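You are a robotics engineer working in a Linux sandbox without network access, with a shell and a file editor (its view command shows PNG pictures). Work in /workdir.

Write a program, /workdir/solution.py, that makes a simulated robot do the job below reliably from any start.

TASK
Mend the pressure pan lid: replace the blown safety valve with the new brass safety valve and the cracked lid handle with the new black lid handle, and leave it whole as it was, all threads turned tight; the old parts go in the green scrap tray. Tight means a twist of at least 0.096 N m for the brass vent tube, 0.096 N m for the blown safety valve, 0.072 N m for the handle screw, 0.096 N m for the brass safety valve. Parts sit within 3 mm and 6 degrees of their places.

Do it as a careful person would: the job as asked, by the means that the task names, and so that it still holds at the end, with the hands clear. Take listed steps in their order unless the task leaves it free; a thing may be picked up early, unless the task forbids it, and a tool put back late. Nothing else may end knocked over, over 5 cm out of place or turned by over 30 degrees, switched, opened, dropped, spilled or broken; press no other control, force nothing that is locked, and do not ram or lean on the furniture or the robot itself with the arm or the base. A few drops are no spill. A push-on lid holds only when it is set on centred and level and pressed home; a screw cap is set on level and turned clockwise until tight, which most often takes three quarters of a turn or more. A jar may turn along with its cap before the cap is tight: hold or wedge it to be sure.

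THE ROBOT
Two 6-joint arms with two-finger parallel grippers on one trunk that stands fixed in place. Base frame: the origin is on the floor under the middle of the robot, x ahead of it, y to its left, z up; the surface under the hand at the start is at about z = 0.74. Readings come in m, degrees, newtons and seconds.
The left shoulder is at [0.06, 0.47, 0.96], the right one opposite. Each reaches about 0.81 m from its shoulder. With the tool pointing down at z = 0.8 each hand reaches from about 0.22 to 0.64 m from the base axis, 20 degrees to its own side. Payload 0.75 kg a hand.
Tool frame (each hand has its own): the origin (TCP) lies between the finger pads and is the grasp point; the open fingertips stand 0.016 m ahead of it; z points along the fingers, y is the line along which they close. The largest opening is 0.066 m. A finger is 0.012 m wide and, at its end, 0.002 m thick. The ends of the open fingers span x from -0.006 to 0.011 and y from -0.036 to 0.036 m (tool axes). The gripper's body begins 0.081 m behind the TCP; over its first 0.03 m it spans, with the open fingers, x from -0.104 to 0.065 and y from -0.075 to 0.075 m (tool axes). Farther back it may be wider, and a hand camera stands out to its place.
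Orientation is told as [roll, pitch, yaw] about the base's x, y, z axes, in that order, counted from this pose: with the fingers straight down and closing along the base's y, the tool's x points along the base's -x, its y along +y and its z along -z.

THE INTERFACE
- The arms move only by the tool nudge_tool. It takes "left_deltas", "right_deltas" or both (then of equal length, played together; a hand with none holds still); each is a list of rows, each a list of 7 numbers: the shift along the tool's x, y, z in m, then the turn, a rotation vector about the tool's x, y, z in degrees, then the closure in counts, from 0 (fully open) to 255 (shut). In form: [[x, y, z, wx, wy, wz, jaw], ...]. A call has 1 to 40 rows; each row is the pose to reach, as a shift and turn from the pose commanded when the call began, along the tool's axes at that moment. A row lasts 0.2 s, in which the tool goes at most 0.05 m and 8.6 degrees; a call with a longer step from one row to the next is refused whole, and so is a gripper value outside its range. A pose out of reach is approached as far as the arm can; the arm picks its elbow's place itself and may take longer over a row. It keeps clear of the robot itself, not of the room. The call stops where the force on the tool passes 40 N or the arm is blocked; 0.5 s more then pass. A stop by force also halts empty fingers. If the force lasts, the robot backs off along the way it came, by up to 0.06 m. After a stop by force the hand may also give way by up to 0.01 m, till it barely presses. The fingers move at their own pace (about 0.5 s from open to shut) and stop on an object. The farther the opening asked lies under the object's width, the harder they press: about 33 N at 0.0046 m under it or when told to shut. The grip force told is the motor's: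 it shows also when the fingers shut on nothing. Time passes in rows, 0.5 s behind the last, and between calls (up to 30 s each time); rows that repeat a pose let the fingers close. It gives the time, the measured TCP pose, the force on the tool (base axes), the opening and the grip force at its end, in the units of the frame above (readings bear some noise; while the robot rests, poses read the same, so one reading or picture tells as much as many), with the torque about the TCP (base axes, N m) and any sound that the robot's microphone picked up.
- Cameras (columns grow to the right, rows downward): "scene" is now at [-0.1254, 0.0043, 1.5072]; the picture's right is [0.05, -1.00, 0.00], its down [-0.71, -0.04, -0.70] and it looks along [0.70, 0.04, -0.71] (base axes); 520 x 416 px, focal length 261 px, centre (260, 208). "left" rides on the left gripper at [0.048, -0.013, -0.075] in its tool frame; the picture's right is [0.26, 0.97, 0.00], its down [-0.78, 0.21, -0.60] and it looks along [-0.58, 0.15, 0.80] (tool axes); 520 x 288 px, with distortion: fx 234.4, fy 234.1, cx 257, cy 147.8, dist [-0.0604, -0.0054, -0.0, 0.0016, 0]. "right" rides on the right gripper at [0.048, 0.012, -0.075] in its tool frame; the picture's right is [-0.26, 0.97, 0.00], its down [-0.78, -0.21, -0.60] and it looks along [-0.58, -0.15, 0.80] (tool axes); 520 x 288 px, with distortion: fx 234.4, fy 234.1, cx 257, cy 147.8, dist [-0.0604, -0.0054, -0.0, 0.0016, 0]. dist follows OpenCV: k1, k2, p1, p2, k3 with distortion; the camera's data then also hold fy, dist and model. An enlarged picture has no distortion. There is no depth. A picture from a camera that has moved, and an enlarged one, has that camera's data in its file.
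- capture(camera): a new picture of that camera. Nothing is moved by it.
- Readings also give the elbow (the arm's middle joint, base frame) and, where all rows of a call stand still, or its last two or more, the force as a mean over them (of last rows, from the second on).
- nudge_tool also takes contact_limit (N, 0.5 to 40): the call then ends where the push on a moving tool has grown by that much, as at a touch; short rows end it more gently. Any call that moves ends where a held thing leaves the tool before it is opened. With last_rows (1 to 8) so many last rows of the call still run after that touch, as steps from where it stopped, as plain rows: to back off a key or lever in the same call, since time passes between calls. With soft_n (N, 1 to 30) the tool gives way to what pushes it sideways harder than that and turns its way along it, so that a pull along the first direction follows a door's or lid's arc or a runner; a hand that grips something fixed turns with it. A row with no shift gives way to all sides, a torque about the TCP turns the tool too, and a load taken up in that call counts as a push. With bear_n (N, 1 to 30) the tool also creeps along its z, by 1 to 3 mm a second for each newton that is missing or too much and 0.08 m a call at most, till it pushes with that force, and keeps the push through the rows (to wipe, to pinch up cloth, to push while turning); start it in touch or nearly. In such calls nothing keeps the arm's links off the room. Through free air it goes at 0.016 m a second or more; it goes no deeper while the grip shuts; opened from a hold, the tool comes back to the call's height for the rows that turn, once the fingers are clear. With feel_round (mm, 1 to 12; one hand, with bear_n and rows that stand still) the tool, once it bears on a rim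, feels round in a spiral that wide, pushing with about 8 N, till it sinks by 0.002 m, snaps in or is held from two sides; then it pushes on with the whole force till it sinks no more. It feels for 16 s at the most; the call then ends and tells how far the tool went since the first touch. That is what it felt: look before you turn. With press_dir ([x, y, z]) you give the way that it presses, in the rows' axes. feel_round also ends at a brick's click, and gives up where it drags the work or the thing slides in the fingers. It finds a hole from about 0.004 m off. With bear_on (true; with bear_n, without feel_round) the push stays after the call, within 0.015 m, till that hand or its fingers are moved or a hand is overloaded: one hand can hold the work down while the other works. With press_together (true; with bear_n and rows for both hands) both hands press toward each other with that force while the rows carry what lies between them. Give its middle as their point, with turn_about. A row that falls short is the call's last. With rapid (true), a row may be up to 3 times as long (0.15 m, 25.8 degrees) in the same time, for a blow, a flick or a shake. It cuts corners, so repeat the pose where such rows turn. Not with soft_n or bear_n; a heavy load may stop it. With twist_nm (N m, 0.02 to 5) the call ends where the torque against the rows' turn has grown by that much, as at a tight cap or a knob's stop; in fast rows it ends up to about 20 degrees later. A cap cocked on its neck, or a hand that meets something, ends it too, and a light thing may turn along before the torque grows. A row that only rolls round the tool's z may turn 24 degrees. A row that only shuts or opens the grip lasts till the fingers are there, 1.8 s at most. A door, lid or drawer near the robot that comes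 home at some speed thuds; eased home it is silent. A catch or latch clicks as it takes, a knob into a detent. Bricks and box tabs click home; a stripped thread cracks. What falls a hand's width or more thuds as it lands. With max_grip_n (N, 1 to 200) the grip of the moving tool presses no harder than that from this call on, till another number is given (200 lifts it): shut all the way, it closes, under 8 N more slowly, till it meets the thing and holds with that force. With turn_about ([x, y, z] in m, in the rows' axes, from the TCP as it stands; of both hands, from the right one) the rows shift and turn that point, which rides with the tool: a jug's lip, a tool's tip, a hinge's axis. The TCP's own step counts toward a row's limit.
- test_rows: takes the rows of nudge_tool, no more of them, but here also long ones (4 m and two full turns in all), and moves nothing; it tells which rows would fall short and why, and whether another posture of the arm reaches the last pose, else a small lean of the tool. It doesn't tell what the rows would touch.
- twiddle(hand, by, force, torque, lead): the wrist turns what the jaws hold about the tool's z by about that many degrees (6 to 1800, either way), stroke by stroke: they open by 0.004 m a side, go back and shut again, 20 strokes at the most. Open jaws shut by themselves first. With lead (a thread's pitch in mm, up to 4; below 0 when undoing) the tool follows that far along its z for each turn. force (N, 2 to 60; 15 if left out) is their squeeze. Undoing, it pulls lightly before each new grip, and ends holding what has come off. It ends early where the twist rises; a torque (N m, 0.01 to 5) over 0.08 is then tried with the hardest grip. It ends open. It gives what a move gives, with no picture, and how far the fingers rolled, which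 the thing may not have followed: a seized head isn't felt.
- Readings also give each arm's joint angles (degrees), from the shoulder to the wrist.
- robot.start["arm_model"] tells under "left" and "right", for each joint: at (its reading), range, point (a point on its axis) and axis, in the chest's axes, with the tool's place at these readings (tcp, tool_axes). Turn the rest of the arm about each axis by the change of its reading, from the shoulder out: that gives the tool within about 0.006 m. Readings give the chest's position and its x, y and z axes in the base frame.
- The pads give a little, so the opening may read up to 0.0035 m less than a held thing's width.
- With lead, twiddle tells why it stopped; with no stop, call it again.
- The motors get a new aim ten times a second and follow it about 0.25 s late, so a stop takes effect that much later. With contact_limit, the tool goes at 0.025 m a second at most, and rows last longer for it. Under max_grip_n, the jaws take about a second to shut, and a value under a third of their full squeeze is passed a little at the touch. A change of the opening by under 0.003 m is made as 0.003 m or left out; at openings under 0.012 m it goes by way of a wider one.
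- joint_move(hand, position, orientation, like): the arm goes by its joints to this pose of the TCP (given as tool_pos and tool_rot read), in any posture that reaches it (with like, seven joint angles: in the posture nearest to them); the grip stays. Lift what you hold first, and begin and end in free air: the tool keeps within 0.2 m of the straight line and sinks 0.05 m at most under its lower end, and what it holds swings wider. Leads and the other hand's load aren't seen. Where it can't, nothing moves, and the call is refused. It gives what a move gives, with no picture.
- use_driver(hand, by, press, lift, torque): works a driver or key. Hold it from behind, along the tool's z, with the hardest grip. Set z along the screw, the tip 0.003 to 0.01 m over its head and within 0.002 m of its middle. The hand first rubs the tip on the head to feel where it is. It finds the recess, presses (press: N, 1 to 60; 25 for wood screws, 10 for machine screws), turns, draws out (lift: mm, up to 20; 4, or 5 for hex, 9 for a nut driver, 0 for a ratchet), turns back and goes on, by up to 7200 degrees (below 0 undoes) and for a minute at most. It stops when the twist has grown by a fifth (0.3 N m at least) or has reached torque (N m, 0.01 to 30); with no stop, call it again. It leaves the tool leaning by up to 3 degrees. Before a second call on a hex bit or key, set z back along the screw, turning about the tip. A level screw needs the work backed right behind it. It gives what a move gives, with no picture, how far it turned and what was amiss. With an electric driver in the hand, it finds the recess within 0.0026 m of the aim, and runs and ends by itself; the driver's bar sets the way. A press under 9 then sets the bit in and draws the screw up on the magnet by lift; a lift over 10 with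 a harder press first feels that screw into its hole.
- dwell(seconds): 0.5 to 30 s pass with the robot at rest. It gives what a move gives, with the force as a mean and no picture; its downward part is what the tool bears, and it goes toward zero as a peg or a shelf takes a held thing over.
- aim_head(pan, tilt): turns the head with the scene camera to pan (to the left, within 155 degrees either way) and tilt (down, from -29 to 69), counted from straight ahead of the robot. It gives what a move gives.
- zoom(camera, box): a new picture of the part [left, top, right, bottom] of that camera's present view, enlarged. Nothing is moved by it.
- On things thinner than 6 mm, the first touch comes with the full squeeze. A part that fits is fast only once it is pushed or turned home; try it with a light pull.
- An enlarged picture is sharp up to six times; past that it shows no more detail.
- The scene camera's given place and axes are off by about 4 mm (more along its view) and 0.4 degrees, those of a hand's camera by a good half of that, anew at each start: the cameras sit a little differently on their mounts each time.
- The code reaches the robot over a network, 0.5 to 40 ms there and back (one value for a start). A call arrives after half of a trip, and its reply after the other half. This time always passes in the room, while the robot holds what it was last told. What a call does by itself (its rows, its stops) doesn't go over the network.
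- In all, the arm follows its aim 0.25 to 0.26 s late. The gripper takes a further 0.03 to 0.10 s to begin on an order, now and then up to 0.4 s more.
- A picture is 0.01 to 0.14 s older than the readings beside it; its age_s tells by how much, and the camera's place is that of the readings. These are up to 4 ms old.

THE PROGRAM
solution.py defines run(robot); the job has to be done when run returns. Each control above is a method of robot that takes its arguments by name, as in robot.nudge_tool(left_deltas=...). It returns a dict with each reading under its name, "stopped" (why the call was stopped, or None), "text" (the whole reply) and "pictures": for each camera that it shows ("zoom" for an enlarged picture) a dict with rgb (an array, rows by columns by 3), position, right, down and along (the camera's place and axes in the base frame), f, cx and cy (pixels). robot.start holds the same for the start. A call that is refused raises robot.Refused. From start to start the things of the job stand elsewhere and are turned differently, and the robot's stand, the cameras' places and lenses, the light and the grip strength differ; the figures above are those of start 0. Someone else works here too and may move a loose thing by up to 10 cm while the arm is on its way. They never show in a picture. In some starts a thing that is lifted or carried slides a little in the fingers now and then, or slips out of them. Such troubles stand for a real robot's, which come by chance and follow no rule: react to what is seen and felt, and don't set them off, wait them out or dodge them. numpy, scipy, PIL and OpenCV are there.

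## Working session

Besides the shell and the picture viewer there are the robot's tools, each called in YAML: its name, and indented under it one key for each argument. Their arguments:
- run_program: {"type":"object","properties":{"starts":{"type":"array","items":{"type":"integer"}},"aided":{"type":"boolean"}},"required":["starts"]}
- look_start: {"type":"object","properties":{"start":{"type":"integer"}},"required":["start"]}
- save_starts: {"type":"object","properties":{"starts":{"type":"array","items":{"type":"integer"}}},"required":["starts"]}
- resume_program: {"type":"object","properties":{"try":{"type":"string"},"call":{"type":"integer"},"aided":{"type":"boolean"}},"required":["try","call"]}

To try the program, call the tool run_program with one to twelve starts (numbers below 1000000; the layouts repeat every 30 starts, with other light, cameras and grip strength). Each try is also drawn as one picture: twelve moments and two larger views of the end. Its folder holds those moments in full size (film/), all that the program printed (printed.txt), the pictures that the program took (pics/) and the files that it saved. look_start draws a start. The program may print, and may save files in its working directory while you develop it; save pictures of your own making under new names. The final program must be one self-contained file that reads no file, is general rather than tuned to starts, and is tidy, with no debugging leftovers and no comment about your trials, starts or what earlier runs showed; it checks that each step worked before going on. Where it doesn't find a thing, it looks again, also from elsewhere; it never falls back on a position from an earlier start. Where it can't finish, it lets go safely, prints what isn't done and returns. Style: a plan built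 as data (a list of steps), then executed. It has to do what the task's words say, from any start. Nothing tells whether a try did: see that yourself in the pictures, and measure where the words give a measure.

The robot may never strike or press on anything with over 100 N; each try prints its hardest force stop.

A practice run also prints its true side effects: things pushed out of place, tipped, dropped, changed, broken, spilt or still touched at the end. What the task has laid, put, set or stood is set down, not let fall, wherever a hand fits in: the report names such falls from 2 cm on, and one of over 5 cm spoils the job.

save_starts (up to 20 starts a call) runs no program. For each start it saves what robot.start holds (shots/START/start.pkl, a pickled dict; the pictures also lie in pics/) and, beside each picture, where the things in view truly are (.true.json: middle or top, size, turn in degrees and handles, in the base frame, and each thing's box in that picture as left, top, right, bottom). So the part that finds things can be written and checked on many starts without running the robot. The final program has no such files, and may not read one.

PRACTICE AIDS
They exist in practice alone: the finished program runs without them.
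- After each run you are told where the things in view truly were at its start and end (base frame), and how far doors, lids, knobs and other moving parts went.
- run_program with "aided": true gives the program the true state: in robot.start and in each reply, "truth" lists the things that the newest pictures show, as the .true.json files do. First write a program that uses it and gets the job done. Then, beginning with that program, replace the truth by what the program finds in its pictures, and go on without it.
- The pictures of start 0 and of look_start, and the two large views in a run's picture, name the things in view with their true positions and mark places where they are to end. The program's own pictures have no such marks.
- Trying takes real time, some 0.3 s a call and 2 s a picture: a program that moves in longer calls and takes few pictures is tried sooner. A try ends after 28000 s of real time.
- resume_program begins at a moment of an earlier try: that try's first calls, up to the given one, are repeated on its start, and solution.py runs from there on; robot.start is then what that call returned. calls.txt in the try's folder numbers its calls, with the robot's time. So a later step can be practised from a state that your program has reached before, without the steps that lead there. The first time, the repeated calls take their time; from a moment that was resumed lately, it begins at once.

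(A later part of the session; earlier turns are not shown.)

```bash
cd /workdir; cat src/70_handling.py; cat src/90_plan.py
```

```text
# ---------------------------------------------------------------- picking up and putting down

Choice = namedtuple("Choice", "cost grip opening seat")
Leg = namedtuple("Leg", "cost arm spot choice")
NO_WAY, HOPELESS, AWKWARD, REGRIP = Choice(np.inf, None, None, None), 30.0, 21.0, 6.0
SPIRAL = [(0, 0, 0)] * 4 + [(0.8 * MM * np.cos(a), 0.8 * MM * np.sin(a), 0) for a in np.arange(5) * 4 * np.pi / 5]


def leaning(up):
    """What it costs to lean the hand so far that the base's z lies along `up` in the tool's axes."""
    lean = np.degrees(np.arccos(np.clip(-up[..., 2], -1, 1)))
    sideways = np.degrees(np.arcsin(np.clip(up[..., 1], -1, 1)))
    return np.where(lean < 56, (lean / 22) ** 2 + (sideways / 9) ** 2, np.inf)


def crowding(arm, tool, width, solids, own, give=0.0):
    """What it costs to come down there, close or open the fingers on a thing and go up, and the opening to use.
    The fingers may brush the `solids` by so much as these `give`."""
    best, shut = (np.inf, None), carry(tool, hand_points(width + 2.5 * MM))

    def room(points):
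        if clearance(own, points, MM, SWAY) < 0.2 * MM or clearance(solids, points, MM, SWAY, give) < 0.2 * MM:
            return 0.0
        return min(clearance(solids, points + height * MM * UP, 6 * MM, SWAY, give) for height in (4, 11, 20, 35))

    least = room(shut)
    strain = np.inf if least < MM else max(arm.strain(tool), arm.strain(shift(0, 0, 0.05) @ tool) - 3)
    for side, extra in ((7 * MM, 0.0), (3 * MM, 1.0)):
        opening = max(width + 2 * side, 0.014)
        if strain + extra < best[0]:
            spare = min(room(carry(tool, hand_points(opening))), least)
            if spare > MM:
                best = min(best, (strain + extra + ((6 * MM - spare) / (2.5 * MM)) ** 2, opening), key=lambda b: b[0])
    return best


class Fitting:
    """A held thing on the way to its seat, from which heights are counted. `error` is how far the camera
    misjudges the thing's place in the fingers."""

    def __init__(self, arm, thing, spot, seat):
        self.arm, self.thing, self.spot, self.seat = arm, thing, spot, seat
        self.error = np.zeros(3)

    @property
    def foot(self):
        return carry(self.thing.seat, self.thing.kind.foot) - self.error

    @property
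    def height(self):
        return self.arm.height(self.foot) - self.point(0.0)[2]

    def point(self, height):
        return carry(self.spot.place(self.seat), self.thing.kind.foot) + height * UP

    def tool(self, height):
        return shift(0, 0, height) @ self.spot.place(self.seat) @ inv(self.thing.seat) @ pose(self.error)

    def holes(self):
        """How far aside the hole of each plate lies."""
        offs = [carry(plate.place, self.seat[:3, 3]) - self.spot.place(self.seat)[:3, 3] for plate in self.spot.plates]
        return np.array(offs or [np.zeros(3)]) * (1, 1, 0)

    def aim(self, height, aside=(0, 0, 0), within=0.35 * MM):
        self.arm.line_up(pose(aside) @ self.tool(height), self.foot, sinking=True, within=within)

    def sink(self, height, spare=0.0):
        return self.arm.sink(self.point(height)[2], self.foot, spare)

    def plumb(self, height):
        self.arm.plumb(self.point(height)[2], self.foot)

    def lift(self, height):
        for _ in range(3):
            if self.height < height - MM:
                self.plumb(height)

    def learn(self):
        """The thing stands on the hole's rim: what it seems higher or lower is an error along the line of sight."""
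        ray, off = unit(self.foot - self.arm.mount[:3, 3]), self.height - self.spot.depth
        if (-1.0 if self.spot.plates else -2.5) * MM < off < 2.5 * MM:
            self.error = self.error + 0.5 * off * ray / (self.arm.place[2, :3] @ ray)


class Hands(Finder):
    """Takes things from wherever they lie to wherever they are to go."""

    def choose(self, arm, thing, place, spot, memo=None, give=0.0):
        """The grip that suits best both to take a thing at a place and to put it at a spot."""
        memo, grips = {} if memo is None else memo, thing.kind.grips
        if "solids" not in memo:
            memo["solids"] = self.solids(thing), [part for part in self.whole(thing)[1] if part.blocks]
        solids, model = memo["solids"]

        def crowded(where, grip, give=0.0):
            key = arm, ((where @ grip.tool).round(4) + 0.0).tobytes(), grip.width, give
            if key not in memo:
                memo[key] = crowding(arm, where @ grip.tool, grip.width, solids, moved(model, where), give)
            return memo[key]

        places = np.array([place] + [spot.place(seat) for seat in spot.seats])
        leans = leaning(places[:, 2, :3] @ np.array([grip.tool[:3, :3] for grip in grips]))
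        costs = np.array([[grip.cost] for grip in grips]) + leans[:, :1] + spot.fuss * leans[:, 1:]
        best = Choice(HOPELESS, None, None, None)
        for index, k in zip(*np.unravel_index(np.argsort(costs, axis=None), costs.shape)):
            if costs[index, k] > best.cost - 0.3:
                break
            cost, opening = crowded(place, grips[index], give)
            if costs[index, k] + cost < best.cost - 0.3:
                cost += costs[index, k] + crowded(places[k + 1], grips[index])[0]
                best = min(best, Choice(cost, grips[index], opening, spot.seats[k]), key=cost_of)
        return best if best.grip else NO_WAY

    def choose_seat(self, arm, thing, spot):
        """The seat of a spot that suits best for a thing as it is held."""
        solids, options = self.solids(), []
        for seat in spot.seats:
            tool = spot.place(seat) @ inv(thing.seat)
            if leaning(tool[2, :3]) < HOPELESS:
                raised = shift(0, 0, 1.5 * MM + spot.depth / 4) @ tool
                cost, opening = crowding(arm, raised, arm.opening + 1.5 * MM, solids, [])
                cost += spot.fuss * leaning(tool[2, :3]) + gap(arm.place, tool)[1] / 180
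                options.append(Choice(cost, None, opening, seat))
        return min((choice for choice in options if choice.cost < HOPELESS), key=cost_of, default=NO_WAY)

    def approach(self, arm, thing, tool, opening, slacks=AT_REST):
        """Bring the open fingers round a thing, looking on the way. `tool` gives their newest goal."""
        top = carry(thing.place, thing.kind.points)
        top = top[np.linalg.norm((top - carry(tool(), TIP))[:, :2], axis=1) < 0.03, 2].max()
        over = top - carry(tool(), TIP)[2] + 6 * MM
        self.travel(arm, shift(0, 0, over + 0.025) @ tool(), opening)
        self.examine(arm, thing, slacks=slacks)
        arm.move(shift(0, 0, over + 2 * MM) @ tool(), pace=0.008)
        for attempt in range(4):
            arm.settle(shift(0, 0, over) @ tool())
            self.examine(arm, thing, slacks=slacks)
            if attempt > 1 or np.linalg.norm(arm.miss(tool(), TIP)[:2]) < 2.5 * MM:
                if self.descend(arm, tool()) < 3.5 * MM or attempt == 3:
                    return
                arm.plumb(carry(tool(), TIP)[2] + over)

    def descend(self, arm, goal):
        """Lower the fingers to a goal. Gives how far above it they stay."""
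        level = carry(goal, TIP)[2]
        for spare in (3 * MM, 4 * MM):
            if arm.height() > level + spare:
                arm.line_up(goal, within=0.7 * MM)
                arm.plumb(level + 2 * MM)
        arm.line_up(goal, sinking=True)
        return arm.sink(level)

    def seize(self, arm, thing, choice):
        self.approach(arm, thing, lambda: thing.place @ choice.grip.tool, choice.opening)
        if not -6 * MM < arm.grip(0.0) - choice.grip.width < 3 * MM or arm.opening < 0.5 * MM:
            thing.misses.append(thing.place)
            self.withdraw(arm, choice.opening)
            raise Lost(thing)

    def withdraw(self, arm, opening):
        arm.grip(opening)
        arm.plumb(arm.height() + 0.018)

    def grasp(self, arm, thing, choice):
        """Close the fingers on a part, which they draw to their middle."""
        self.seize(arm, thing, choice)
        line, thing.hints = arm.place[:3, 1], [(thing.holder, thing.seat)]
        off = carry(arm.place, (0, 0, 0.01)) - carry(thing.place @ choice.grip.tool, (0, 0, 0.01))
        thing.put(arm, pose(line * (line @ off)) @ thing.place)

    def take(self, arm, thing, choice):
        """Grip a thing and lift it. A screw or valve that takes the lid along is left for more undoing."""
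        holder = thing.holder
        rooted = holder is self.lid and thing.post
        self.grasp(arm, thing, choice)
        start = carry(arm.place, TIP)
        for heights in ((6, 11), (18, 25)) if rooted else ((24,),):
            for height in heights:
                arm.nudge(start + height * MM * UP)
            if rooted and self.lid_follows(arm, start, heights[-1] * MM):
                for height in (arm.height() - start[2]) * np.array([0.6, 0.25, 0.0]):
                    arm.nudge(start + (height + MM) * UP)
                arm.bear()
                thing.holder, thing.seat = thing.hints[0]
                thing.wound, holder.stray = max(thing.wound, 0.0) + 200, UNSURE
                self.withdraw(arm, choice.opening)
                raise Trouble(f"the {thing.name} is not free yet")
        thing.wound = 0.0
        if holder:
            holder.stray = NUDGED
        self.check_hold(arm, thing)

    def lid_follows(self, arm, start, height):
        """Whether the lid has come up with a part that was gripped at a point and was to rise by a height.
        Its weight keeps the hand far below that."""
        lid, rise = self.lid, carry(arm.place, TIP) - start
        views, (riders, model) = arm.views(start, 0.10), self.whole(lid)
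        others, about = self.hiders(arm, start, lid, *riders), carry(inv(lid.place), start)
        tipped = lid.place @ twist(np.r_[0, 0, 0, 0, -np.degrees(rise[2] / (about[0] + LID_RADIUS * MM)), 0], about)
        still = find(views, model, lid.place, doubts((2 * MM, 2 * MM, MM), 1.0), about, others)
        lifted = find(views, model, pose(rise) @ tipped, doubts(MM + 0.07 * rise[2], 1.2), about, others)
        if rise[2] < height - 11 * MM:
            return lifted.score > still.score - 0.15
        return lifted.score > max(still.score + 0.05, FAIR) and carry(lifted.place, about)[2] > start[2] + 0.6 * rise[2]

    def check_hold(self, arm, thing, views=None):
        """See how a thing sits in the fingers."""
        if arm.opening < 0.5 * MM:
            raise Trouble(f"the {thing.name} has slipped out of the fingers")
        slacks = BY_ITS_HEAD if thing.kind is SCREWS else IN_HAND
        if not self.refit(arm, views or arm.views(thing.focus, thing.kind.spans[-1]), thing, slacks):
            raise Trouble(f"the {thing.name} has shifted in the fingers")

    def lookout(self, arm, thing, above, target):
        """A pose near `above` from which a held thing hides little of its target."""
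        marks = target + MM * np.array([(x, y, 0.5) for x in range(-16, 17, 8) for y in range(-16, 17, 8)])
        points, solids, options = self.outline(arm), self.solids(), []
        ahead, aside = np.cross(above[:3, 1], -UP), above[:3, 1] * (1, 1, 0)
        for x, y in product((0, -0.022), (0, -0.035, 0.035)):
            tool = pose(x * ahead + y * aside) @ above
            arm.lens.camera = tool @ arm.mount
            shown = arm.lens.inside(arm.lens.project(marks), 12) & ~hidden(
                arm.lens.eye, marks, [(hand(arm.opening), tool), (thing.kind.model, tool @ thing.seat)], MM)
            if clearance(solids, carry(tool, points), 0.01) > 8 * MM:
                options.append((shown.mean() - np.hypot(x, y) * 4 - 0.05 * arm.strain(tool), tool))
        return max(options, key=lambda option: option[0], default=(0, above))[1]

    def compare(self, arm, thing, base, target):
        """See a held thing and the place where it is to go in the same pictures."""
        views = arm.views(carry(thing.place, thing.kind.foot), *thing.kind.spans)
        self.sight(arm, views, base, target)
        self.check_hold(arm, thing, views[::-1])

    def check_spot(self, arm, base, point):
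        """See that a tray or the lid is still at its place, and that the new handle has not been moved on its tray."""
        views, handle = arm.views(point, 0.16, 0.06), self.plates[0]
        if not self.sight(arm, views, base, point):
            raise Lost(base)
        if base is self.tray is handle.holder and gone(views[0], handle, self.hiders(arm, handle.focus, handle)):
            raise Lost(handle)

    def put(self, arm, thing, spot, choice):
        """Set a held thing down, or into its hole, and let go."""
        way, base, depth = Fitting(arm, thing, spot, choice.seat), spot.holder, spot.depth
        thing.hints = [(base, choice.seat)] + thing.hints[-1:]
        self.travel(arm, self.lookout(arm, thing, way.tool(depth + 0.035), way.point(depth)))
        if base:
            self.check_spot(arm, base, way.point(depth))
        self.check_hold(arm, thing)
        self.travel(arm, way.tool(depth + 0.022))
        arm.move(way.tool(depth + 7 * MM), pace=0.006)
        if depth:
            self.plug(way)
        else:
            self.hover(way, looks=3 * (base is self.lid))
            way.aim(0.0, within=MM)
            way.sink(-0.7 * MM)
            if base is self.lid:
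                self.trim(arm, thing)
        off = way.point(0.0) - carry(thing.place, thing.kind.foot)
        self.release(arm, thing, base, off if depth else off * UP, choice.opening)

    def hover(self, way, looks=3):
        """Bring a held thing close over its place."""
        arm, height = way.arm, way.spot.depth + 3.5 * MM
        arm.settle(way.tool(height), way.foot)
        for _ in range(looks):
            self.compare(arm, way.thing, way.spot.holder, way.point(way.spot.depth))
            if np.abs(arm.miss(way.tool(height), way.foot) / ([2 * MM] * 3 + [2.5] * 3)).max() < 1:
                return
            arm.settle(way.tool(height), way.foot)

    def plug(self, way):
        """Peck at a hole till a held thing is in it. Give up where something else is in the way or shifts."""
        depth, start, misses = way.spot.depth, way.point(0.0), 0
        for nudge in SPIRAL:
            self.hover(way)
            holes = way.holes()
            if np.linalg.norm(holes[0] - holes[-1]) > 2.2 * MM or np.linalg.norm(way.point(0.0) - start) > 0.014:
                break
            if self.peck(way, holes.mean(0) + nudge):
                if not way.spot.plates or self.find_stud(way):
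                    return
                misses += 1
                way.lift(depth - 2 * MM)
            if way.height > depth + 3.5 * MM or misses == 2:
                break
            way.lift(depth + 4 * MM)
            if way.spot.plates:
                self.examine(way.arm, way.spot.plates[-1])
        raise Trouble(f"the {way.thing.name} does not go into its place")

    def peck(self, way, aside):
        """Try once to lower a held thing into its hole, or through the plates. Tells whether that worked."""
< truncated lines 296-332 >
...       for _ in range(4):
            arm.bear()
            self.compare(arm, thing, self.lid, carry(self.lid.place, thing.kind.foot))
            goal, foot = self.lid.place @ inv(thing.seat), carry(thing.seat, thing.kind.foot)
            if np.abs(arm.miss(goal, foot)[[0, 1, 5]] / (0.6 * MM, 0.6 * MM, 1.2)).max() < 1:
                return
            arm.line_up(goal, foot)

    def straighten(self, arm, thing):
        """Push a part that lies askew on the lid into its place."""
        choice = self.choose(arm, thing, thing.place, Spot(self.lid, [np.eye(4)]))
        if choice is NO_WAY:
            raise Trouble(f"the fingers have no room at the {thing.name}")
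        self.grasp(arm, thing, choice)
        self.trim(arm, thing)
        self.release(arm, thing, self.lid, np.zeros(3), choice.opening)

    def set_down(self, arm, thing):
        """Free a hand: where the thing lies best, or else on the table just as it is held."""
        arm.bear()
        with suppress(Trouble):
            arm.plumb(arm.height() + 0.012)
            self.check_hold(arm, thing)
            stops = self.stopovers(thing, [arm], Spot(self.lid, [np.eye(4)]))
            legs = [Leg(choice.cost + REGRIP * (not stop.depth), arm, stop, choice)
                    for stop in stops for choice in [self.choose_seat(arm, thing, stop)] if choice is not NO_WAY]
            for leg in sorted(legs, key=cost_of)[:2]:
                with suppress(Trouble):
                    if thing.holder is arm:
                        self.put(arm, thing, leg.spot, leg.choice)
        if thing.holder is arm and arm.grip(0.0) > 0.5 * MM:
            with suppress(Trouble):
                as_held = pose(-carry(thing.place, thing.kind.middle)) @ thing.place
                seat = self.free_seats(thing, None, as_held, [arm], [0], 0.07)[0]
                way = carry(seat - thing.place, thing.kind.middle)
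                lowest = carry(arm.place, self.outline(arm))[:, 2].min()
                self.travel(arm, shift(*way[:2], TABLE + 0.025 - lowest) @ arm.place)
            for level in np.arange(arm.height(), TABLE + 2 * MM, -4 * MM):
                if arm.sink(level) > 3.5 * MM:
                    break
            arm.bear()
            arm.grip(arm.opening + 0.012)
            thing.hints = [(None, thing.place)]
        if thing.holder is arm:
            thing.put(None, thing.place)
            thing.lost = True

    def stopovers(self, thing, arms, spot):
        """Spots to take a new grip at, first those where a thing lies most nearly as it has to end.
        The rack serves only while it is known to be clear."""
        wanted, kind, clear = spot.place(spot.seats[0])[2, :3], thing.kind, not (self.tray.lost or self.plates[0].lost)
        stops = [self.rack(thing)] if kind.thread and spot.holder is self.lid and clear else []
        rests = [kind.nearest_rest(thing.place)] if kind is HANDLES else kind.rests + kind.slants
        for rest in sorted(rests, key=lambda rest: angle_between(rest[2, :3], wanted)):
            headings = (0, 30) if kind.thread and abs(rest[2, 2]) > 0.99 else range(0, 360, 45)
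            seats = self.free_seats(thing, None, rest, arms, headings, 0.07, 6 if kind is HANDLES else 3)
            stops += [Spot(None, [seat @ spin(angle) for angle in kind.spins]) for seat in seats]
        return stops

    def rack(self, thing):
        """The first hole of the rack that is free and takes a screw or valve."""
        holes = RACK_HOLES[2:] if thing.kind is VALVES else RACK_HOLES[1::-1]
        others = [other.focus for other in self.known(thing)
                  if other.kind.thread and other.holder not in self.arms]
        x = max((x * MM for x, _ in holes),
                key=lambda x: min([0.012] + [np.linalg.norm(carry(self.tray.place, (x, 0, 0.02)) - p) for p in others]))
        depth = min(-thing.kind.foot[2], (RACK_TOP - 4) * MM)
        height = RACK_TOP * MM - depth - thing.kind.foot[2]
        return Spot(self.tray, [flat(x, 0, height, heading) for heading in range(0, 360, 30)], depth)

    def next_leg(self, thing, arm, spot, give=0.0):
        """Which hand takes a thing where next, on the easiest way to a spot that `arm` is to put it at.
        Where the thing lies too close to others, the fingers have to squeeze in."""
        memo = {}

        def first_leg(stop, onward):
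            if thing.holder in self.arms:
                choices = {thing.holder: self.choose_seat(thing.holder, thing, stop)}
            else:
                choices = {one: self.choose(one, thing, thing.place, stop, memo, give)
                           for one in self.arms if one.distance(thing.focus) < 0.72}
            options = [Leg(choice.cost + onward, one, stop, choice)
                       for one, choice in choices.items() if one is arm or stop is not spot]
            return min(options, key=cost_of, default=Leg(np.inf, arm, stop, NO_WAY))

        best, goals = first_leg(spot, 0.0), {spot: 0.0}
        stops = self.stopovers(thing, {arm, self.nearest_arm(thing.focus)}, spot) if best.cost > 1.5 * REGRIP else []
        for legs in (1, 2, 3):
            reached = {}
            for stop in stops:
                if best.cost < (2 * legs - 0.5) * REGRIP:
                    return best
                place = stop.place(stop.seats[0]) if stop.holder else thing.kind.settled(stop.seats[0])
                onward = REGRIP + min([self.choose(arm, thing, place, goal, memo).cost + rest
                                       for goal, rest in goals.items()], default=np.inf)
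                if onward < best.cost:
                    best = min(best, first_leg(stop, onward), key=cost_of)
                    reached[stop] = onward
            goals = dict(sorted(reached.items(), key=lambda item: item[1])[:8])
            stops = [stop for stop in stops if stop not in reached]
        if best.cost == np.inf and thing.holder in self.arms:
            best = min((first_leg(stop, 0.0) for stop in self.stopovers(thing, [thing.holder], spot)), key=cost_of)
        if best.cost < np.inf:
            return best
        if thing.holder not in self.arms:
            if give < 4 * MM:
                return self.next_leg(thing, arm, spot, give + 1.5 * MM)
            standing = thing.kind.thread and thing.holder and thing.seat[2, 2] > 0.97
            thing.lost, thing.hints = True, [(thing.holder, thing.seat)] if standing else []
            thing.misses.append(thing.place)
        raise Trouble(f"no hand finds a way to take the {thing.name} there")

    def bring(self, thing, arm, spot):
        """Take a thing to a spot, with stops to turn it or to change hands where that is needed."""
        for _ in range(5):
            leg = None
            if thing.holder not in self.arms:
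                viewer = self.nearest_arm(thing.focus, arm)
                if gap(viewer.place, pose(thing.focus))[0] > 0.06 or thing.viewer is not viewer:
                    self.visit(viewer, thing)
                leg = self.next_leg(thing, arm, spot)
                if leg.arm is not viewer:
                    self.visit(leg.arm, thing)
                self.take(leg.arm, thing, leg.choice)
                leg = leg._replace(choice=self.choose_seat(leg.arm, thing, leg.spot))
            if not leg or leg.choice is NO_WAY:
                leg = self.next_leg(thing, arm, spot)
            self.put(leg.arm, thing, leg.spot, leg.choice)
            if leg.spot is spot:
                return
        raise Trouble(f"the {thing.name} could not be turned the right way up")

    def plan_roll(self, arm, thing, place, memo):
        """The best way to turn a handle that lies on its back or side about its length, on the spot."""
        best, solids = NO_WAY, self.solids(thing)
        for slant in thing.kind.slants:
            seat = spin(yaw_of(place) - yaw_of(slant)) @ slant
            seat = pose(carry(place - seat, HEEL * MM) * (1, 1, 0) + (TABLE + 4 * MM) * UP) @ seat
            points = carry(seat, thing.kind.points)
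            if (seat[2, 2] > place[2, 2] and 55 < angle_between(seat[2, :3], place[2, :3]) < 88
                    and clearance(solids, points, 4 * MM) > 3 * MM and self.brink(points).min() > 0.03):
                choice = self.choose(arm, thing, place, Spot(None, [seat]), memo)
                if choice.cost < best.cost and arm.can_pass(place @ choice.grip.tool, seat @ choice.grip.tool):
                    best = choice
        return best

    def roll_over(self, arm, thing, choice):
        """Turn a handle by its heel. The hand backs out along the fingers, as the handle comes to lie over them."""
        if thing.viewer is not arm:
            self.visit(arm, thing)
        self.grasp(arm, thing, choice)
        goal = choice.seat @ inv(thing.seat)
        arm.plumb(arm.height() + 0.01)
        arm.move(shift(0, 0, 8 * MM) @ goal, pace=0.006, turn_pace=4.0)
        arm.settle(shift(0, 0, 4 * MM) @ goal)
        arm.sink(carry(goal, TIP)[2] - 5 * MM)
        arm.bear(2)
        arm.grip(arm.opening + 6 * MM)
        thing.put(None, thing.kind.settled(thing.place))
        arm.move(arm.place @ shift(0, 0, -0.05), pace=0.006)
        self.visit(arm, thing)

    def room_to_roll(self, thing, rest, memo):
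        """An arm, and a spot on the table where it can roll a handle over."""
        for arm in self.arms:
            seats = self.free_seats(thing, None, rest, [arm], range(0, 360, 30), 0.04, 16)
            costs = [self.plan_roll(arm, thing, seat, memo).cost for seat in seats]
            if min(costs) < AWKWARD - 2:
                return arm, Spot(None, [seat for seat, cost in zip(seats, costs) if cost < min(costs) + 2])
        raise Trouble(f"there is no room to stand the {thing.name} up")

    def stand_up(self, thing):
        """Bring a handle that has fallen over back on its heel."""
        for _ in range(7):
            rest, memo = thing.kind.nearest_rest(thing.place), {}
            if rest is thing.kind.rests[0]:
                return
            level = thing.holder is None and angle_between(rest[2, :3], thing.place[2, :3]) < 10
            rolls = {arm: self.plan_roll(arm, thing, thing.place, memo) if level else NO_WAY for arm in self.arms}
            arm = min(rolls, key=lambda arm: rolls[arm].cost)
            if rolls[arm].cost < AWKWARD:
                self.roll_over(arm, thing, rolls[arm])
            else:
                self.bring(thing, *self.room_to_roll(thing, rest, memo))
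        raise Trouble(f"the {thing.name} could not be stood up")

    def drag_lid(self, goal):
        """Slide the lid along the table."""
        arm, lid = self.left, self.lid
        choice = self.choose(arm, lid, lid.place, Spot(None, [goal]))
        if choice is NO_WAY:
            raise Trouble("the lid is out of reach")
        self.seize(arm, lid, choice)
        hold = inv(arm.place) @ lid.place
        try:
            arm.move(shift(0, 0, MM) @ goal @ inv(hold), pace=0.006, turn_pace=1.5)
            arm.bear()
        finally:
            there = arm.place @ hold
            lid.seat = pose(carry(there, lid.kind.focus) * (1, 1, 0) + TABLE * UP) @ spin(yaw_of(there)) @ pose(
                -lid.kind.focus * (1, 1, 0))
            lid.stray = (3 * MM, 3.0)
            self.withdraw(arm, choice.opening)
        self.examine(arm, lid)

    def can_slide(self, goal):
        """Whether the lid has room to slide to a place."""
        shadow = np.vstack([samples(LID[:1], 0.02), samples(HANDLE[4:5], 0.02)]) * (1, 1, 0) + 9 * MM * UP
        grip, solids, rooms = samples(HANDLE[2:4], 0.02) * (1, 1, 0) + 0.03 * UP, self.solids(self.lid), []
        for share in np.linspace(0, 1, 5):
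            low, high = (carry(between(self.lid.place, goal, share), points) for points in (shadow, grip))
            rooms.append(min(self.room(low, solids).min(), self.room(high, solids).min(), self.brink(low).min()))
        return min(rooms) > min(0.018, rooms[0] - 2 * MM)


# ---------------------------------------------------------------- the plan

Step = namedtuple("Step", "text skill part details", defaults=(None, ()))
PLAN = [
    Step("find the things", Job.survey),
    Step("pull the lid within reach", Job.pull_in),
    Step("undo most of the outer screw", Job.undo, "outer screw", (100,)),
    Step("undo the inner screw", Job.undo, "inner screw"),
    Step("stand the inner screw in the rack", Job.shelve, "inner screw"),
    Step("undo the rest of the outer screw", Job.undo, "outer screw"),
    Step("stand the outer screw in the rack", Job.shelve, "outer screw"),
    Step("lay the guard in the repair tray", Job.store, "guard", ("left", "repair tray")),
    Step("lay the cracked handle in the scrap tray", Job.store, "cracked handle", ("right", "scrap tray")),
    Step("undo the blown valve", Job.undo, "blown valve"),
    Step("put the blown valve in the scrap tray", Job.store, "blown valve", ("right", "scrap tray")),
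    Step("stand the new valve in its hole", Job.insert, "new valve"),
    Step("screw the new valve in", Job.run_down, "new valve"),
    Step("tighten the new valve", Job.tighten, "new valve"),
    Step("put the new handle on", Job.mount, "new handle"),
    Step("put the guard on", Job.mount, "guard"),
    Step("stand the inner screw in its hole", Job.insert, "inner screw"),
    Step("stand the outer screw in its hole", Job.insert, "outer screw"),
    Step("start the outer screw on its thread", Job.run_down, "outer screw", (750,)),
    Step("screw the inner screw in", Job.run_down, "inner screw"),
    Step("tighten the inner screw", Job.clamp, "inner screw"),
    Step("screw the outer screw in", Job.run_down, "outer screw"),
    Step("tighten the outer screw", Job.tighten, "outer screw"),
    Step("slide the lid back", Job.put_back),
]
TRIES, PATIENCE = 6, 6000


def execute(job, plan):
    """Work through the steps, each with several tries while the seconds of patience last. Gives those left."""
    left, setbacks, shaken = list(plan), Counter(), False
    while left:
        step = left[0]
        try:
            if shaken:
                job.recover()
            step.skill(job, *([job.things[step.part]] if step.part else []), *step.details)
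            left, shaken = left[1:], False
        except Exception as trouble:
            print(f"Setback in '{step.text}': {trouble}")
            setbacks[step.text] += 1
            shaken = True
            if setbacks[step.text] == TRIES or job.link.now["t"] > PATIENCE:
                break
    return left


def leave(job):
    """Let go of everything and take the hands away."""
    with suppress(Exception):
        job.empty_hands()
    for arm in job.arms:
        with suppress(Exception):
            job.park(arm)


def run(robot):
    job = Job(robot)
    left = execute(job, PLAN)
    leave(job)
    print("Not done: " + "; ".join(step.text for step in left) if left else "The lid is mended.")
```

```bash
cd /workdir; cat src/50_things.py; cat src/65_find.py | sed -n 1,270p | cut -c1-140 | head -280
```

```text
# ---------------------------------------------------------------- what is known of the things

Grip = namedtuple("Grip", "tool width cost")
Thread = namedtuple("Thread", "pitch length period width opening leeway press twist")
Post = namedtuple("Post", "seat tool half rest")


def grips(pinches, pads):
    """All ways to hold a thing, each as the tool's pose in the thing's frame. A pinch is a point, the line
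    to close along, the width there and a cost; a pad is where that point lies on the fingers, and a cost."""
    for point, line, width, cost in pinches:
        for y in (unit(line), -unit(line)):
            for angle in np.arange(0, 360, 7.5):
                x = turn(y * angle) @ unit(np.cross(y, UP + (1e-6, 0, 0)))
                rot = np.array([x, y, np.cross(x, y)]).T
                for across, deep, extra in pads:
                    tool = pose(np.array(point) * MM - rot @ (TIP + (across * MM, 0, -deep * MM)), rot)
                    yield Grip(tool, width * MM, cost + extra)


def round_about(point, angles, width, cost=0.0):
    return [(point, turn((0, 0, angle))[:, 0], width, cost) for angle in angles]


class Kind:
    """One sort of thing: where to look at it (`focus`, in pictures so high), the point that goes first into
    its seat (`foot`), how to hold it, which of its sides can lie down, and at what `slants` to the first of these
    it may be let go as well."""

    def __init__(self, model, focus, spans, foot=(0, 0, 0), pinches=(), pads=(), downs=(), thread=None, slants=()):
        self.model, self.spans, self.thread = model, spans, thread
        self.focus, self.foot = np.array(focus) * MM, np.array(foot) * MM
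        self.grips = list(grips(pinches, pads))
        self.spins = range(0, 360, thread.period or 30) if thread else [0]
        corners = np.vstack([part.points for part in model])
        self.size = np.ptp(corners, axis=0).max()
        self.points = samples(model, self.size / 16)
        self.body = np.vstack([part.middle + 0.6 * (samples([part], self.size / 5) - part.middle)
                               for part in model if part.blocks])
        faces, self.middle = ConvexHull(corners).equations[:, :3], (corners.min(0) + corners.max(0)) / 2

        def lying(tilt):
            return shift(*-carry(tilt, self.middle)[:2], -carry(tilt, corners)[:, 2].min()) @ tilt

        self.rests = [lying(pose(rot=align(faces[(faces @ unit(down)).argmax()], -UP))) for down in downs]
        self.slants = [lying(pose(rot=turn(slant)) @ self.rests[0]) for slant in slants]
        if thread:
            self.leans = [lying(pose(rot=turn(tilt * Y)) @ spin(angle)) for tilt in (0, 22, 45, 65, 90, 115, 135, 158)
                          for angle in range(0, thread.period or 1, 30)]
        else:
            tilts = [0 * X, 22 * X, -22 * X] + [side * Y * min(22, 2 / self.size) for side in (-1, 1)]
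            self.leans = [lying(pose(rot=turn(tilt)) @ rest) for rest in self.rests for tilt in tilts]

    def nearest_rest(self, place):
        return max(self.rests, key=lambda rest: rest[2, :3] @ place[2, :3])

    def settled(self, place):
        """How a part that is let go on the table comes to lie: it rocks onto the nearest side that can lie down."""
        ups = np.array([(rest @ spin(angle))[2, :3] for rest in self.rests for angle in self.spins]) @ place[:3, :3].T
        pivot = carry(place, self.points[(self.points @ place[2, :3]).argmin()])
        rocked = pose(pivot, align(ups[ups[:, 2].argmax()], UP)) @ pose(-pivot) @ place
        return shift(0, 0, TABLE - carry(rocked, self.points)[:, 2].min()) @ rocked

    def turned(self, postures):
        """Postures in all the headings, some degrees apart, in which they look different."""
        def period(posture):
            return self.thread.period or 1 if self.thread and abs(posture[2, 2]) > 0.99 else 360
        step = 15 if self.size < 0.1 else 5
        return [spin(heading) @ posture for posture in postures for heading in range(0, period(posture), step)]


SCREWS = Kind(SCREW, (0, 0, -4), (0.10, 0.036), (0, 0, -18),
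              round_about((0, 0, 1.5), range(0, 180, 30), 9.0) + round_about((0, 0, -13), range(0, 180, 30), 5.0, 12.0)
              + [((0, 0, -7), UP, 22, 14.0)],
              [(2.8, 4, 0), (5, 3.5, 0.8), (2.8, 2.2, 0.8), (5, 2, 1.4)], [(1, 0, -0.1), UP],
              Thread(0.8 * MM, 4.8 * MM, None, 9 * MM, 0.013, 1.2 * MM, 6, 0.13), [45 * Y])
VALVES = Kind(VALVE, (0, 0, 3), (0.10, 0.04), (0, 0, -7),
              round_about((0, 0, 5.5), (30, 90, 150), 17.9) + round_about((0, 0, 5.5), (0, 60, 120), 20.7, 2.0)
              + [((0, 0, 2.5), UP, 19, 12.0)],
              [(2, 6, 0), (4, 4, 0.4), (5, 2.5, 1.0)], [-UP, (0.866, 0.5, 0), UP],
              Thread(1.3 * MM, 4.0 * MM, 60, 18 * MM, 0.028, 1.6 * MM, 14, 0.2), [110 * X])
GUARDS = Kind(GUARD, (105, 0, 54), (0.11, 0.055), (98, 0, 50),
              [((122, 0, 63), Y, 33.6, 0), ((100, 0, 51), Y, 26, 3), ((88, 0, 51), UP, 2, 3), ((122, 0, 64), X, 2, 3)],
              [(2.5, 6, 0), (4, 3, 1)], [-UP, X, (-0.09, 1, 0), (-0.09, -1, 0), (-0.41, 0, 0.91)],
              slants=[40 * Y, 120 * Y, 40 * X, -40 * X])
HEEL = np.array([240.5, 0, 7.5])
HANDLES = Kind(HANDLE, (112, 0, 48), (0.2, 0.075), (98, 0, 36),
               [((x, 0, z), line, width, cost) for x, z, cost in ((112, 44, 0), (140, 41, 0.3), (175, 41, 0.5))
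                for line, width in ((Y, 30), (UP, 16))] + [(HEEL + y * Y, X, 15.3, 4) for y in (-2.5, 2.5)],
               [(3, 5.5, 0), (4, 3, 1)], [(-0.2, 0, -1), Y, -Y, (0.05, 0, 1)],
               slants=[angle * X for angle in (-20, 20, -107, 107)])
LIDS = Kind(LID, (85, 0, 45), (0.2, 0.06), pinches=[((95, 0, 40), Y, 30, 0)], pads=[(3, 10, 0), (3, 3, 1)])
TRAYS = Kind(TRAY, (-50, 0, 19), (0.2, 0.06))
SCRAPS = Kind(SCRAP, (0, 0, 15), (0.3,))
DRIVERS = Kind(DRIVER, (-50, 0, 15), (0.2,))


STEEL = (-0.5, 0.5), (-0.1, 0.3), (28, 256)
BRASS = (0.4, 1.6), (0.15, 0.7), (25, 256)
SOOTY = (-0.3, 0.6), (-0.1, 0.35), (0, 80)
BLACK = (-0.6, 0.35), (-0.1, 0.3), (0, 80)
FADED = (-0.2, 0.5), (-0.1, 0.25), (25, 140)


def work_pose(x, z, lean=0.0):
    return shift(x * MM, 0, z * MM) @ pose(rot=turn((0, -lean, 0)) @ DOWNWARD) @ shift(0, 0, -TIP[2])


INNER = Post(shift(86 * MM, 0, 52 * MM), work_pose(87.2, 52.4), 19, 0)
OUTER = Post(shift(110 * MM, 0, 52 * MM), work_pose(110.2, 53.6, 8), 19, 4)
VENT = Post(shift(46 * MM, 0, 36.4 * MM), work_pose(47, 39.3), 30, 0)


class Thing:
    """A thing and its `seat` on its `holder`: a tray, the lid, an arm or, without one, the table."""

    def __init__(self, name, kind, tint=None, holder=None, seat=None, post=None, seen=True):
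        self.name, self.kind, self.tint, self.holder, self.seat, self.post = name, kind, tint, holder, seat, post
        self.seen, self.lost, self.tries = seen, False, 0
        self.viewer, self.stray, self.face, self.hints, self.misses = None, None, None, [], []
        self.wound = self.full if post and holder else 0.0

    @property
    def full(self):
        """The degrees that take a screw or valve from the start of its thread to its seat; `wound` counts them."""
        return 360 * self.kind.thread.length / self.kind.thread.pitch

    @property
    def rise(self):
        return self.seat[2, 3] - self.post.seat[2, 3]

    @property
    def place(self):
        return self.seat if self.holder is None else self.holder.place @ self.seat

    @property
    def focus(self):
        return carry(self.place, self.kind.focus)

    def discredit(self, place):
        """How much less a place is to be believed for the grips that have failed at places like it."""
        return sum(0.12 if angle_between(place[:3, 2], miss[:3, 2]) < 25 else 0.05 for miss in self.misses
                   if np.linalg.norm(carry(place - miss, self.kind.middle)) < 0.012)

    def put(self, holder, place):
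        self.holder, self.seat = holder, place if holder is None else inv(holder.place) @ place


class Spot:
    """Where a thing is to go: any of some seats on a holder, `depth` deep in a hole, which may lead through
    some loose `plates`. A hole wants an upright hand."""

    def __init__(self, holder, seats, depth=0.0, plates=()):
        self.holder, self.seats, self.depth, self.plates = holder, seats, depth, plates
        self.fuss = 3.2 if depth else 1.0

    def place(self, seat):
        return seat if self.holder is None else self.holder.place @ seat


class Lost(Trouble):
    """A thing is not where it was thought to be."""

    def __init__(self, thing):
        super().__init__(f"the {thing.name} is not where it was")
        thing.lost, thing.hints = True, [(thing.holder, thing.seat)]


# ---------------------------------------------------------------- finding things

Trial = namedtuple("Trial", "score place tilt")
NOTHING = Trial(0.0, None, None)
HEAD_POSES = ((10, 52), (32, 47), (-18, 56))
FLAT_ON_TABLE = doubts((10 * MM, 10 * MM, 5 * MM), (0.3, 0.3, 4))


def likeness(view, thing, place, others=()):
    """How much what a picture shows at a place is like a part: by its colour, and by those of its edges
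    that aren't edges of the other things."""
    outline, body = Outline(view, thing.kind.model, place, others), carry(place, thing.kind.body)
    shown = view.inside(view.project(body), 1) & ~hidden(view.eye, body, [other[:2] for other in others], 0.0)
    if len(outline.points) < 8 or not shown.any():
        return 0.0
    colour = tinted(view.read(view.smooth, view.project(body[None, shown])), thing.tint).mean()
    (pixels, along, _), weights = outline.in_picture(place), outline.weights.copy()
    covers = [*others[:1], *((model, where, -0.5 * MM) for model, where, _ in others[1:])]
    for model, where, margin in others[1:]:
        theirs, tangents, _ = Outline(view, model, where, covers, spacing=2.0, most=2000).in_picture(where)
        near = np.linalg.norm(pixels[:, None] - theirs, axis=2) < 1.5 + 1.2 * margin * view.scale(body[0])
        weights[(near & (np.abs(along @ tangents.T) > 0.9)).any(1)] = 0.0
    ways = np.eye(4)[np.round(np.arctan2(along[:, 1], along[:, 0]) * 4 / np.pi).astype(int) % 4]
    whole = outline.weights @ ways + 1e-9
    edges = np.average((outline.evidence(place) * weights) @ ways / np.maximum(weights @ ways, 0.7 * whole),
                       weights=np.minimum(whole, 0.12 * whole.sum()))
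    return edges * min(colour / 0.45, 1.0) * min(shown.mean() / 0.42, 1.0)


def gone(view, thing, others):
    """Whether a picture shows neither the edges nor the colour of a part where it should lie."""
    outline, body = Outline(view, thing.kind.model, thing.place, others), thing.kind.points * (1, 0.6, 1)
    body = carry(thing.place, body)
    shown = view.inside(view.project(body), 1) & ~hidden(view.eye, body, [other[:2] for other in others], 0.0)
    return (len(outline.points) >= 12 and shown.sum() >= 3 and outline.evidence(thing.place).mean() < 0.42
            and tinted(view.read(view.smooth, view.project(body[None, shown])), thing.tint).mean() < 0.5)


class Finder(Bench):
    """Finds the trays and the lid with the head camera, and loose parts with any camera."""

    def overview(self, pan, tilt):
        for arm in self.arms:
            self.park(arm)
        self.link.call("aim_head", pan=pan, tilt=tilt)
        return View(self.link.picture("scene"))

    def locate(self, base):
        """Find a tray or the lid: roughly in the whole picture, then in enlarged ones."""
        about, fits = np.array([0.0, 0.0, 0.02]), []
        base.lost = True
        for head in HEAD_POSES:
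            wide, model = self.overview(*head), self.whole(base)[1]
            top, guesses = wide.from_above(np.array([0.48, 0.12, TABLE]) + about, 0.75, 3 * MM), []
            for y in (-0.22, 0.12, 0.46):
                trials = [flat(0.48, y, TABLE, yaw) for yaw in range(0, 180 if base is self.scrap else 360, 5)]
                guesses += seek(top, model, trials, 0.2, about, grain=6 * MM, keep=2, level=True)
            others = [other for other in self.known(base) if other in self.bases]
            for _, place in sorted(guesses, key=lambda guess: -guess[0]):
                if all(gap(place, other.place)[0] > 0.1 for other in others):
                    view = View(self.link.enlarged("scene", wide, carry(place, base.kind.middle), 0.36))
                    fits.append(find([view], model, place, FLAT_ON_TABLE, about, []))
                    if fits[-1].score > 0.65:
                        break
            best = max(fits, key=score_of, default=Fit(None))
            if best.score > (FAIR if head == HEAD_POSES[-1] else GOOD):
                base.seat, base.lost, base.viewer = flat(*best.place[:2, 3], TABLE, yaw_of(best.place)), False, None
                return
        raise Trouble(f"the {base.name} is nowhere to be seen")

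    def map_table(self):
        """Find the table's near and left edge: the first long straight ones beyond the things. Behind them and
        to their right, only a little more room is counted on."""
        view = self.overview(*HEAD_POSES[0])
        corners = np.vstack([carry(base.place, base.kind.points) for base in self.bases]) * (1, 1, 0) + TABLE * UP
        low, high = corners.min(0), corners.max(0)
        edges = [(1, 0, -high[0] - 0.03), (0, -1, low[1] - 0.1)]
        for bearing, corner, span in ((180, low, low[1] - high[1]),
                                      (90, (low[0], high[1], TABLE), low[0] - high[0] - 0.25)):
            normals = np.array([turn((0, 0, bearing + angle))[:, 0] for angle in np.arange(-5, 5.1, 0.5)])
            starts = corner + np.arange(-0.03, 0.25, 0.003)[:, None] * turn((0, 0, bearing))[:, 0]
            lines = (np.cross(UP, normals)[:, None] * np.linspace(0, span, 50)[:, None]).reshape(-1, 3)
            colour = view.read(view.smooth, view.project(starts[:, None] + lines))
            tone = tone_of(colour).reshape(len(starts), len(normals), -1, 3)
            contrast = np.quantile(np.abs(tone[2:] - tone[:-2]).mean(3), 0.15, axis=2)
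            first = np.append(np.flatnonzero(contrast.max(1) > 0.08), 12)[0]
            step, angle = np.unravel_index(contrast[:first + 4].argmax(), contrast.shape)
            edges.append((*normals[angle, :2], -normals[angle] @ starts[step + 1]))
        self.edges = np.array(edges)

    def coloured(self, view, thing):
        """Where a picture shows a part's colour on the table, but for the other things of that colour."""
        mask = tinted(view.smooth, thing.tint)
        ground = view.at_height(np.argwhere(mask)[:, ::-1], TABLE)
        others = [(other.kind.model, other.place) for other in self.known(thing) if other.tint is thing.tint]
        mask[mask.copy()] = (self.brink(ground) > -0.01) & ~hidden(view.eye, ground, others, 2 * MM)
        return mask

    def guesses(self, view, thing, postures, middle, half):
        """Where round a point of the table a picture shows something like a part, as scores and points."""
        kind = thing.kind
        grain = np.clip(kind.size / 24, MM, 5 * MM)
        top = view.from_above(middle + 0.01 * UP, half + kind.size, grain / 1.02)
        trials = [pose(middle + 2 * MM * UP) @ place for place in kind.turned(postures)]
        guesses, mask = [], self.coloured(top, thing)
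        for score, place in seek(top, kind.model, trials, half, kind.middle, grain=grain, keep=12, level=True,
                                 apart=min(kind.size / 2, 0.04), patch=(kind.body, mask)):
            point = self.landing(view.eye, carry(place, kind.middle))
            place = pose(point - carry(place, kind.middle)) @ place
            seen = fit([view], kind.model, place, doubts(3 * MM, 12), kind.middle, start=2 * grain)
            guesses.append((score + (seen.score + likeness(view, thing, seen.place)) / 2, point))
        return guesses

    def landing(self, eye, point):
        """Where on a line of sight a thing lies that would have its middle at `point` on the bare table."""
        ray, height = (eye - point) / (eye - point)[2], point[2] - TABLE - 2 * MM
        feet = point - height * UP + ray * np.arange(0.056, -MM, -2 * MM)[:, None]
        inside = np.min([solid.depth(feet) for solid in self.solids()], axis=0) < 0
        return feet[np.append(inside[1:], True).argmax()] + height * UP

    def perches(self, point, reach):
        """Points over a point of the bare table, one for each height that a thing may lie at near it."""
        spots = point + reach * np.array(list(product((-1, -0.5, 0, 0.5, 1), (-1, -0.5, 0, 0.5, 1), [0])))
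        rises, found = np.array([self.landing(spot + UP, spot)[2] - point[2] for spot in spots]), []
        while len(rises) > 3:
            alike = max(np.abs(rises - rises[:, None]) < 9 * MM, key=sum)
            found += [point + np.median(rises[alike]) * UP] if alike.sum() > 2 else []
            rises = rises[~alike]
        return found

    def scans(self, thing, last):
        """Batches of guesses from the head camera and the hand cameras: first round a place, then everywhere."""
        kind = thing.kind
        half, postures = (0.1, [kind.rests, kind.leans]) if kind.thread else (0.1 + kind.size / 4, [kind.rests])
        grid = [last * (1, 1, 0) + (2 * half * x, 2 * half * y, TABLE) for x, y in product(range(-2, 3), range(-5, 6))]
        grid = sorted((p for p in grid if self.brink(p[None])[0] > -0.8 * half), key=lambda p: np.linalg.norm(p - last))
        near = [p for p in grid if np.linalg.norm(p - last) < 3.1 * half]
        for head, tiles, swept in zip(HEAD_POSES, (near, grid), (near, grid[len(near):])):
            wide = self.overview(*head)
            views = [View(self.link.enlarged("scene", wide, tile, 2.2 * half + kind.size)) for tile in tiles]
            for some in postures:
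                yield [guess for view, tile in zip(views, tiles)
                       for guess in self.guesses(view, thing, some, tile, half)]
            for tile in swept:
                arm = self.nearest_arm(tile)
                tool = self.vantage(arm, tile - 0.06 * unit((tile - arm.chain.points[0]) * (1, 1, 0)), 0.2)
                if arm.strain(tool) < np.inf:
                    self.travel(arm, tool, 0.066)
                    yield self.guesses(arm.views(tile, 2.4 * half)[0], thing, sum(postures, []), tile, half)

    def candidates(self, thing):
        """Points to look at closely for a part: the best guesses of each scan, and ever farther round where it was."""
        last, pitch = self.tray.focus if thing.seat is None else thing.focus, 0.04 + thing.kind.size / 6
        steps = sorted(product(range(-3, 4), repeat=2), key=np.linalg.norm) if thing.seat is not None else []
        first = last * (1, 1, 0) + (TABLE + min(4 * MM + thing.kind.size / 8, 0.018)) * UP
        tiles = (perch for x, y in steps for perch in self.perches(first + pitch * (x * X + y * Y), pitch / 2))
        pool, tried, pull = [], [], 2 if steps else 0.6

        def fresh(point):
            return (self.brink(point[None])[0] > -0.01 - thing.kind.size / 8 and not self.twin_at(thing, point)
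                    and all(np.linalg.norm(point - other) > 0.015 for other in tried))

        for count, guesses in enumerate(self.scans(thing, last)):
            pool = sorted(pool + guesses, key=lambda guess: pull * np.linalg.norm(guess[1] - last) - guess[0])
            likely = (point for score, point in pool if score > max(1.02 - 0.1 * count, 0.75))
            for point in chain(islice(filter(fresh, likely), 2), islice(filter(fresh, tiles), 10)):
                tried.append(point)
                yield point

    def identify(self, thing, point):
        """Look from two sides whether a part lies near a point, and how. Resting is likelier than leaning."""
        arm, kind = self.nearest_arm(point), thing.kind
        grain, trials = np.clip(kind.size / 40, 0.5 * MM, 3 * MM), None
        if arm.learnt_at is None:
            self.visit(arm, min(self.bases, key=lambda base: arm.distance(base.focus)))
        top = max([point[2]] + [perch[2] for perch in self.perches(point * (1, 1, 0) + (TABLE + 0.01) * UP, 0.04)])
        for side in (0, 70):
            height = max(0.06 + kind.size / 3, top + 0.05 - point[2])
            tool = min((self.vantage(arm, point, height, turned) for turned in (side, -side)), key=arm.strain)
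            if arm.strain(tool) == np.inf:
                return NOTHING
            self.travel(arm, tool, 0.06)
            if self.under(point):
                self.sight(arm, arm.views(point, 0.2), self.under(point), point)
            views, others = arm.views(point, kind.size + (0.025 if trials else 0.055)), self.hiders(arm, point, thing)
            solids = self.solids(thing, self.things["screwdriver"])

            def trial(method, place, tilt, slack):
                doubt = doubts(slack, (tilt, tilt, 8), place[:3, :3].T)
                seen = method(views, kind.model, place, doubt, kind.middle, others)
                return Trial(seen.score, seen.place, tilt)

            def weighed(one):
                floats = abs(clearance(solids, carry(one.place, kind.points), 0.03))
                score = np.sqrt(one.score * likeness(views[0], thing, one.place, others)) + 0.05 * (one.tilt < 5)
                return one._replace(score=score - max(floats - 6 * MM, 0.0) / 0.04 - thing.discredit(one.place))

            if trials:
                pairs = [(old, weighed(trial(find, old.place, old.tilt, 3 * MM))) for old in trials if old.score > FAIR]
                trials = [new._replace(score=0.4 * old.score + 0.6 * new.score) for old, new in pairs]
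            else:
                trials, patch = [], (kind.body, self.coloured(views[0], thing))
                for postures, tilt in ((kind.rests, 2.5), (kind.leans, 9.0)):
                    fits = []
                    for posture in postures:
                        fan = [pose(point - carry(place, kind.middle)) @ place for place in kind.turned([posture])]
                        peaks = seek(views[0], kind.model, fan, 0.024 + kind.size / 10, kind.middle, others, grain,
                                     level=True, patch=patch)
                        fits += [trial(fit, place, tilt, 6 * MM) for _, place in peaks]
                    trials += sorted((weighed(one) for one in fits if one.score > FAIR), key=score_of)[-3:]
            best = max(trials, key=score_of, default=NOTHING)
            if best.score < 0.5 or self.twin_at(thing, carry(best.place, kind.middle)):
                return NOTHING
            point = carry(best.place, kind.middle)
        return best

    def under(self, point):
        """The tray or lid that a point lies over, or None."""
        for base in self.known():
            local = carry(inv(base.place), point)
            if base in self.bases and base.kind.model[0].depth(np.array([[*local[:2], 5 * MM]]))[0] < 0:
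                return base
        return None

    def twin_at(self, thing, point):
        """Whether another part of the same kind is known to lie at a point."""
        return any(other.kind is thing.kind and np.linalg.norm(carry(other.place, thing.kind.middle) - point) < 0.01
                   for other in self.known(thing))

    def is_at(self, thing, holder, seat):
        """Go and see whether a part is at a seat."""
        thing.holder, thing.seat, thing.lost = holder, seat, False
        arm = self.nearest_arm(thing.focus)
        try:
            views = self.visit(arm, thing)
        except Lost:
            if thing.lost:
                return False
            thing.lost = True
            raise
        others = self.hiders(arm, thing.focus, thing)
        needed = 0.45 + thing.discredit(thing.place)
        thing.lost = max(likeness(view, thing, thing.place, others) for view in views) < needed
        return not thing.lost

    def search(self, thing):
        """Find a part: first at the seats where it was or was to go, then anywhere. The longer it takes,
        the poorer a likeness will do."""
        last = thing.holder, thing.seat
        near = [(holder, seat) for holder, seat in thing.hints
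                if np.linalg.norm(carry(Spot(holder, []).place(seat) - thing.place, thing.kind.middle)[:2]) < 0.06]
        for holder, seat in near:
            if self.is_at(thing, holder, seat):
                return
        (thing.holder, thing.seat), thing.lost, thing.hints, best = last, True, [], NOTHING
        for count, point in enumerate(self.candidates(thing)):
            best = max(best, self.identify(thing, point), key=score_of)
            if best.score > max(0.71 - 0.004 * count, 0.56):
                thing.put(self.under(carry(best.place, thing.kind.middle)), best.place)
                thing.lost, thing.seen, thing.viewer = False, True, None
                return
        raise Trouble(f"the {thing.name} is nowhere to be seen")
```

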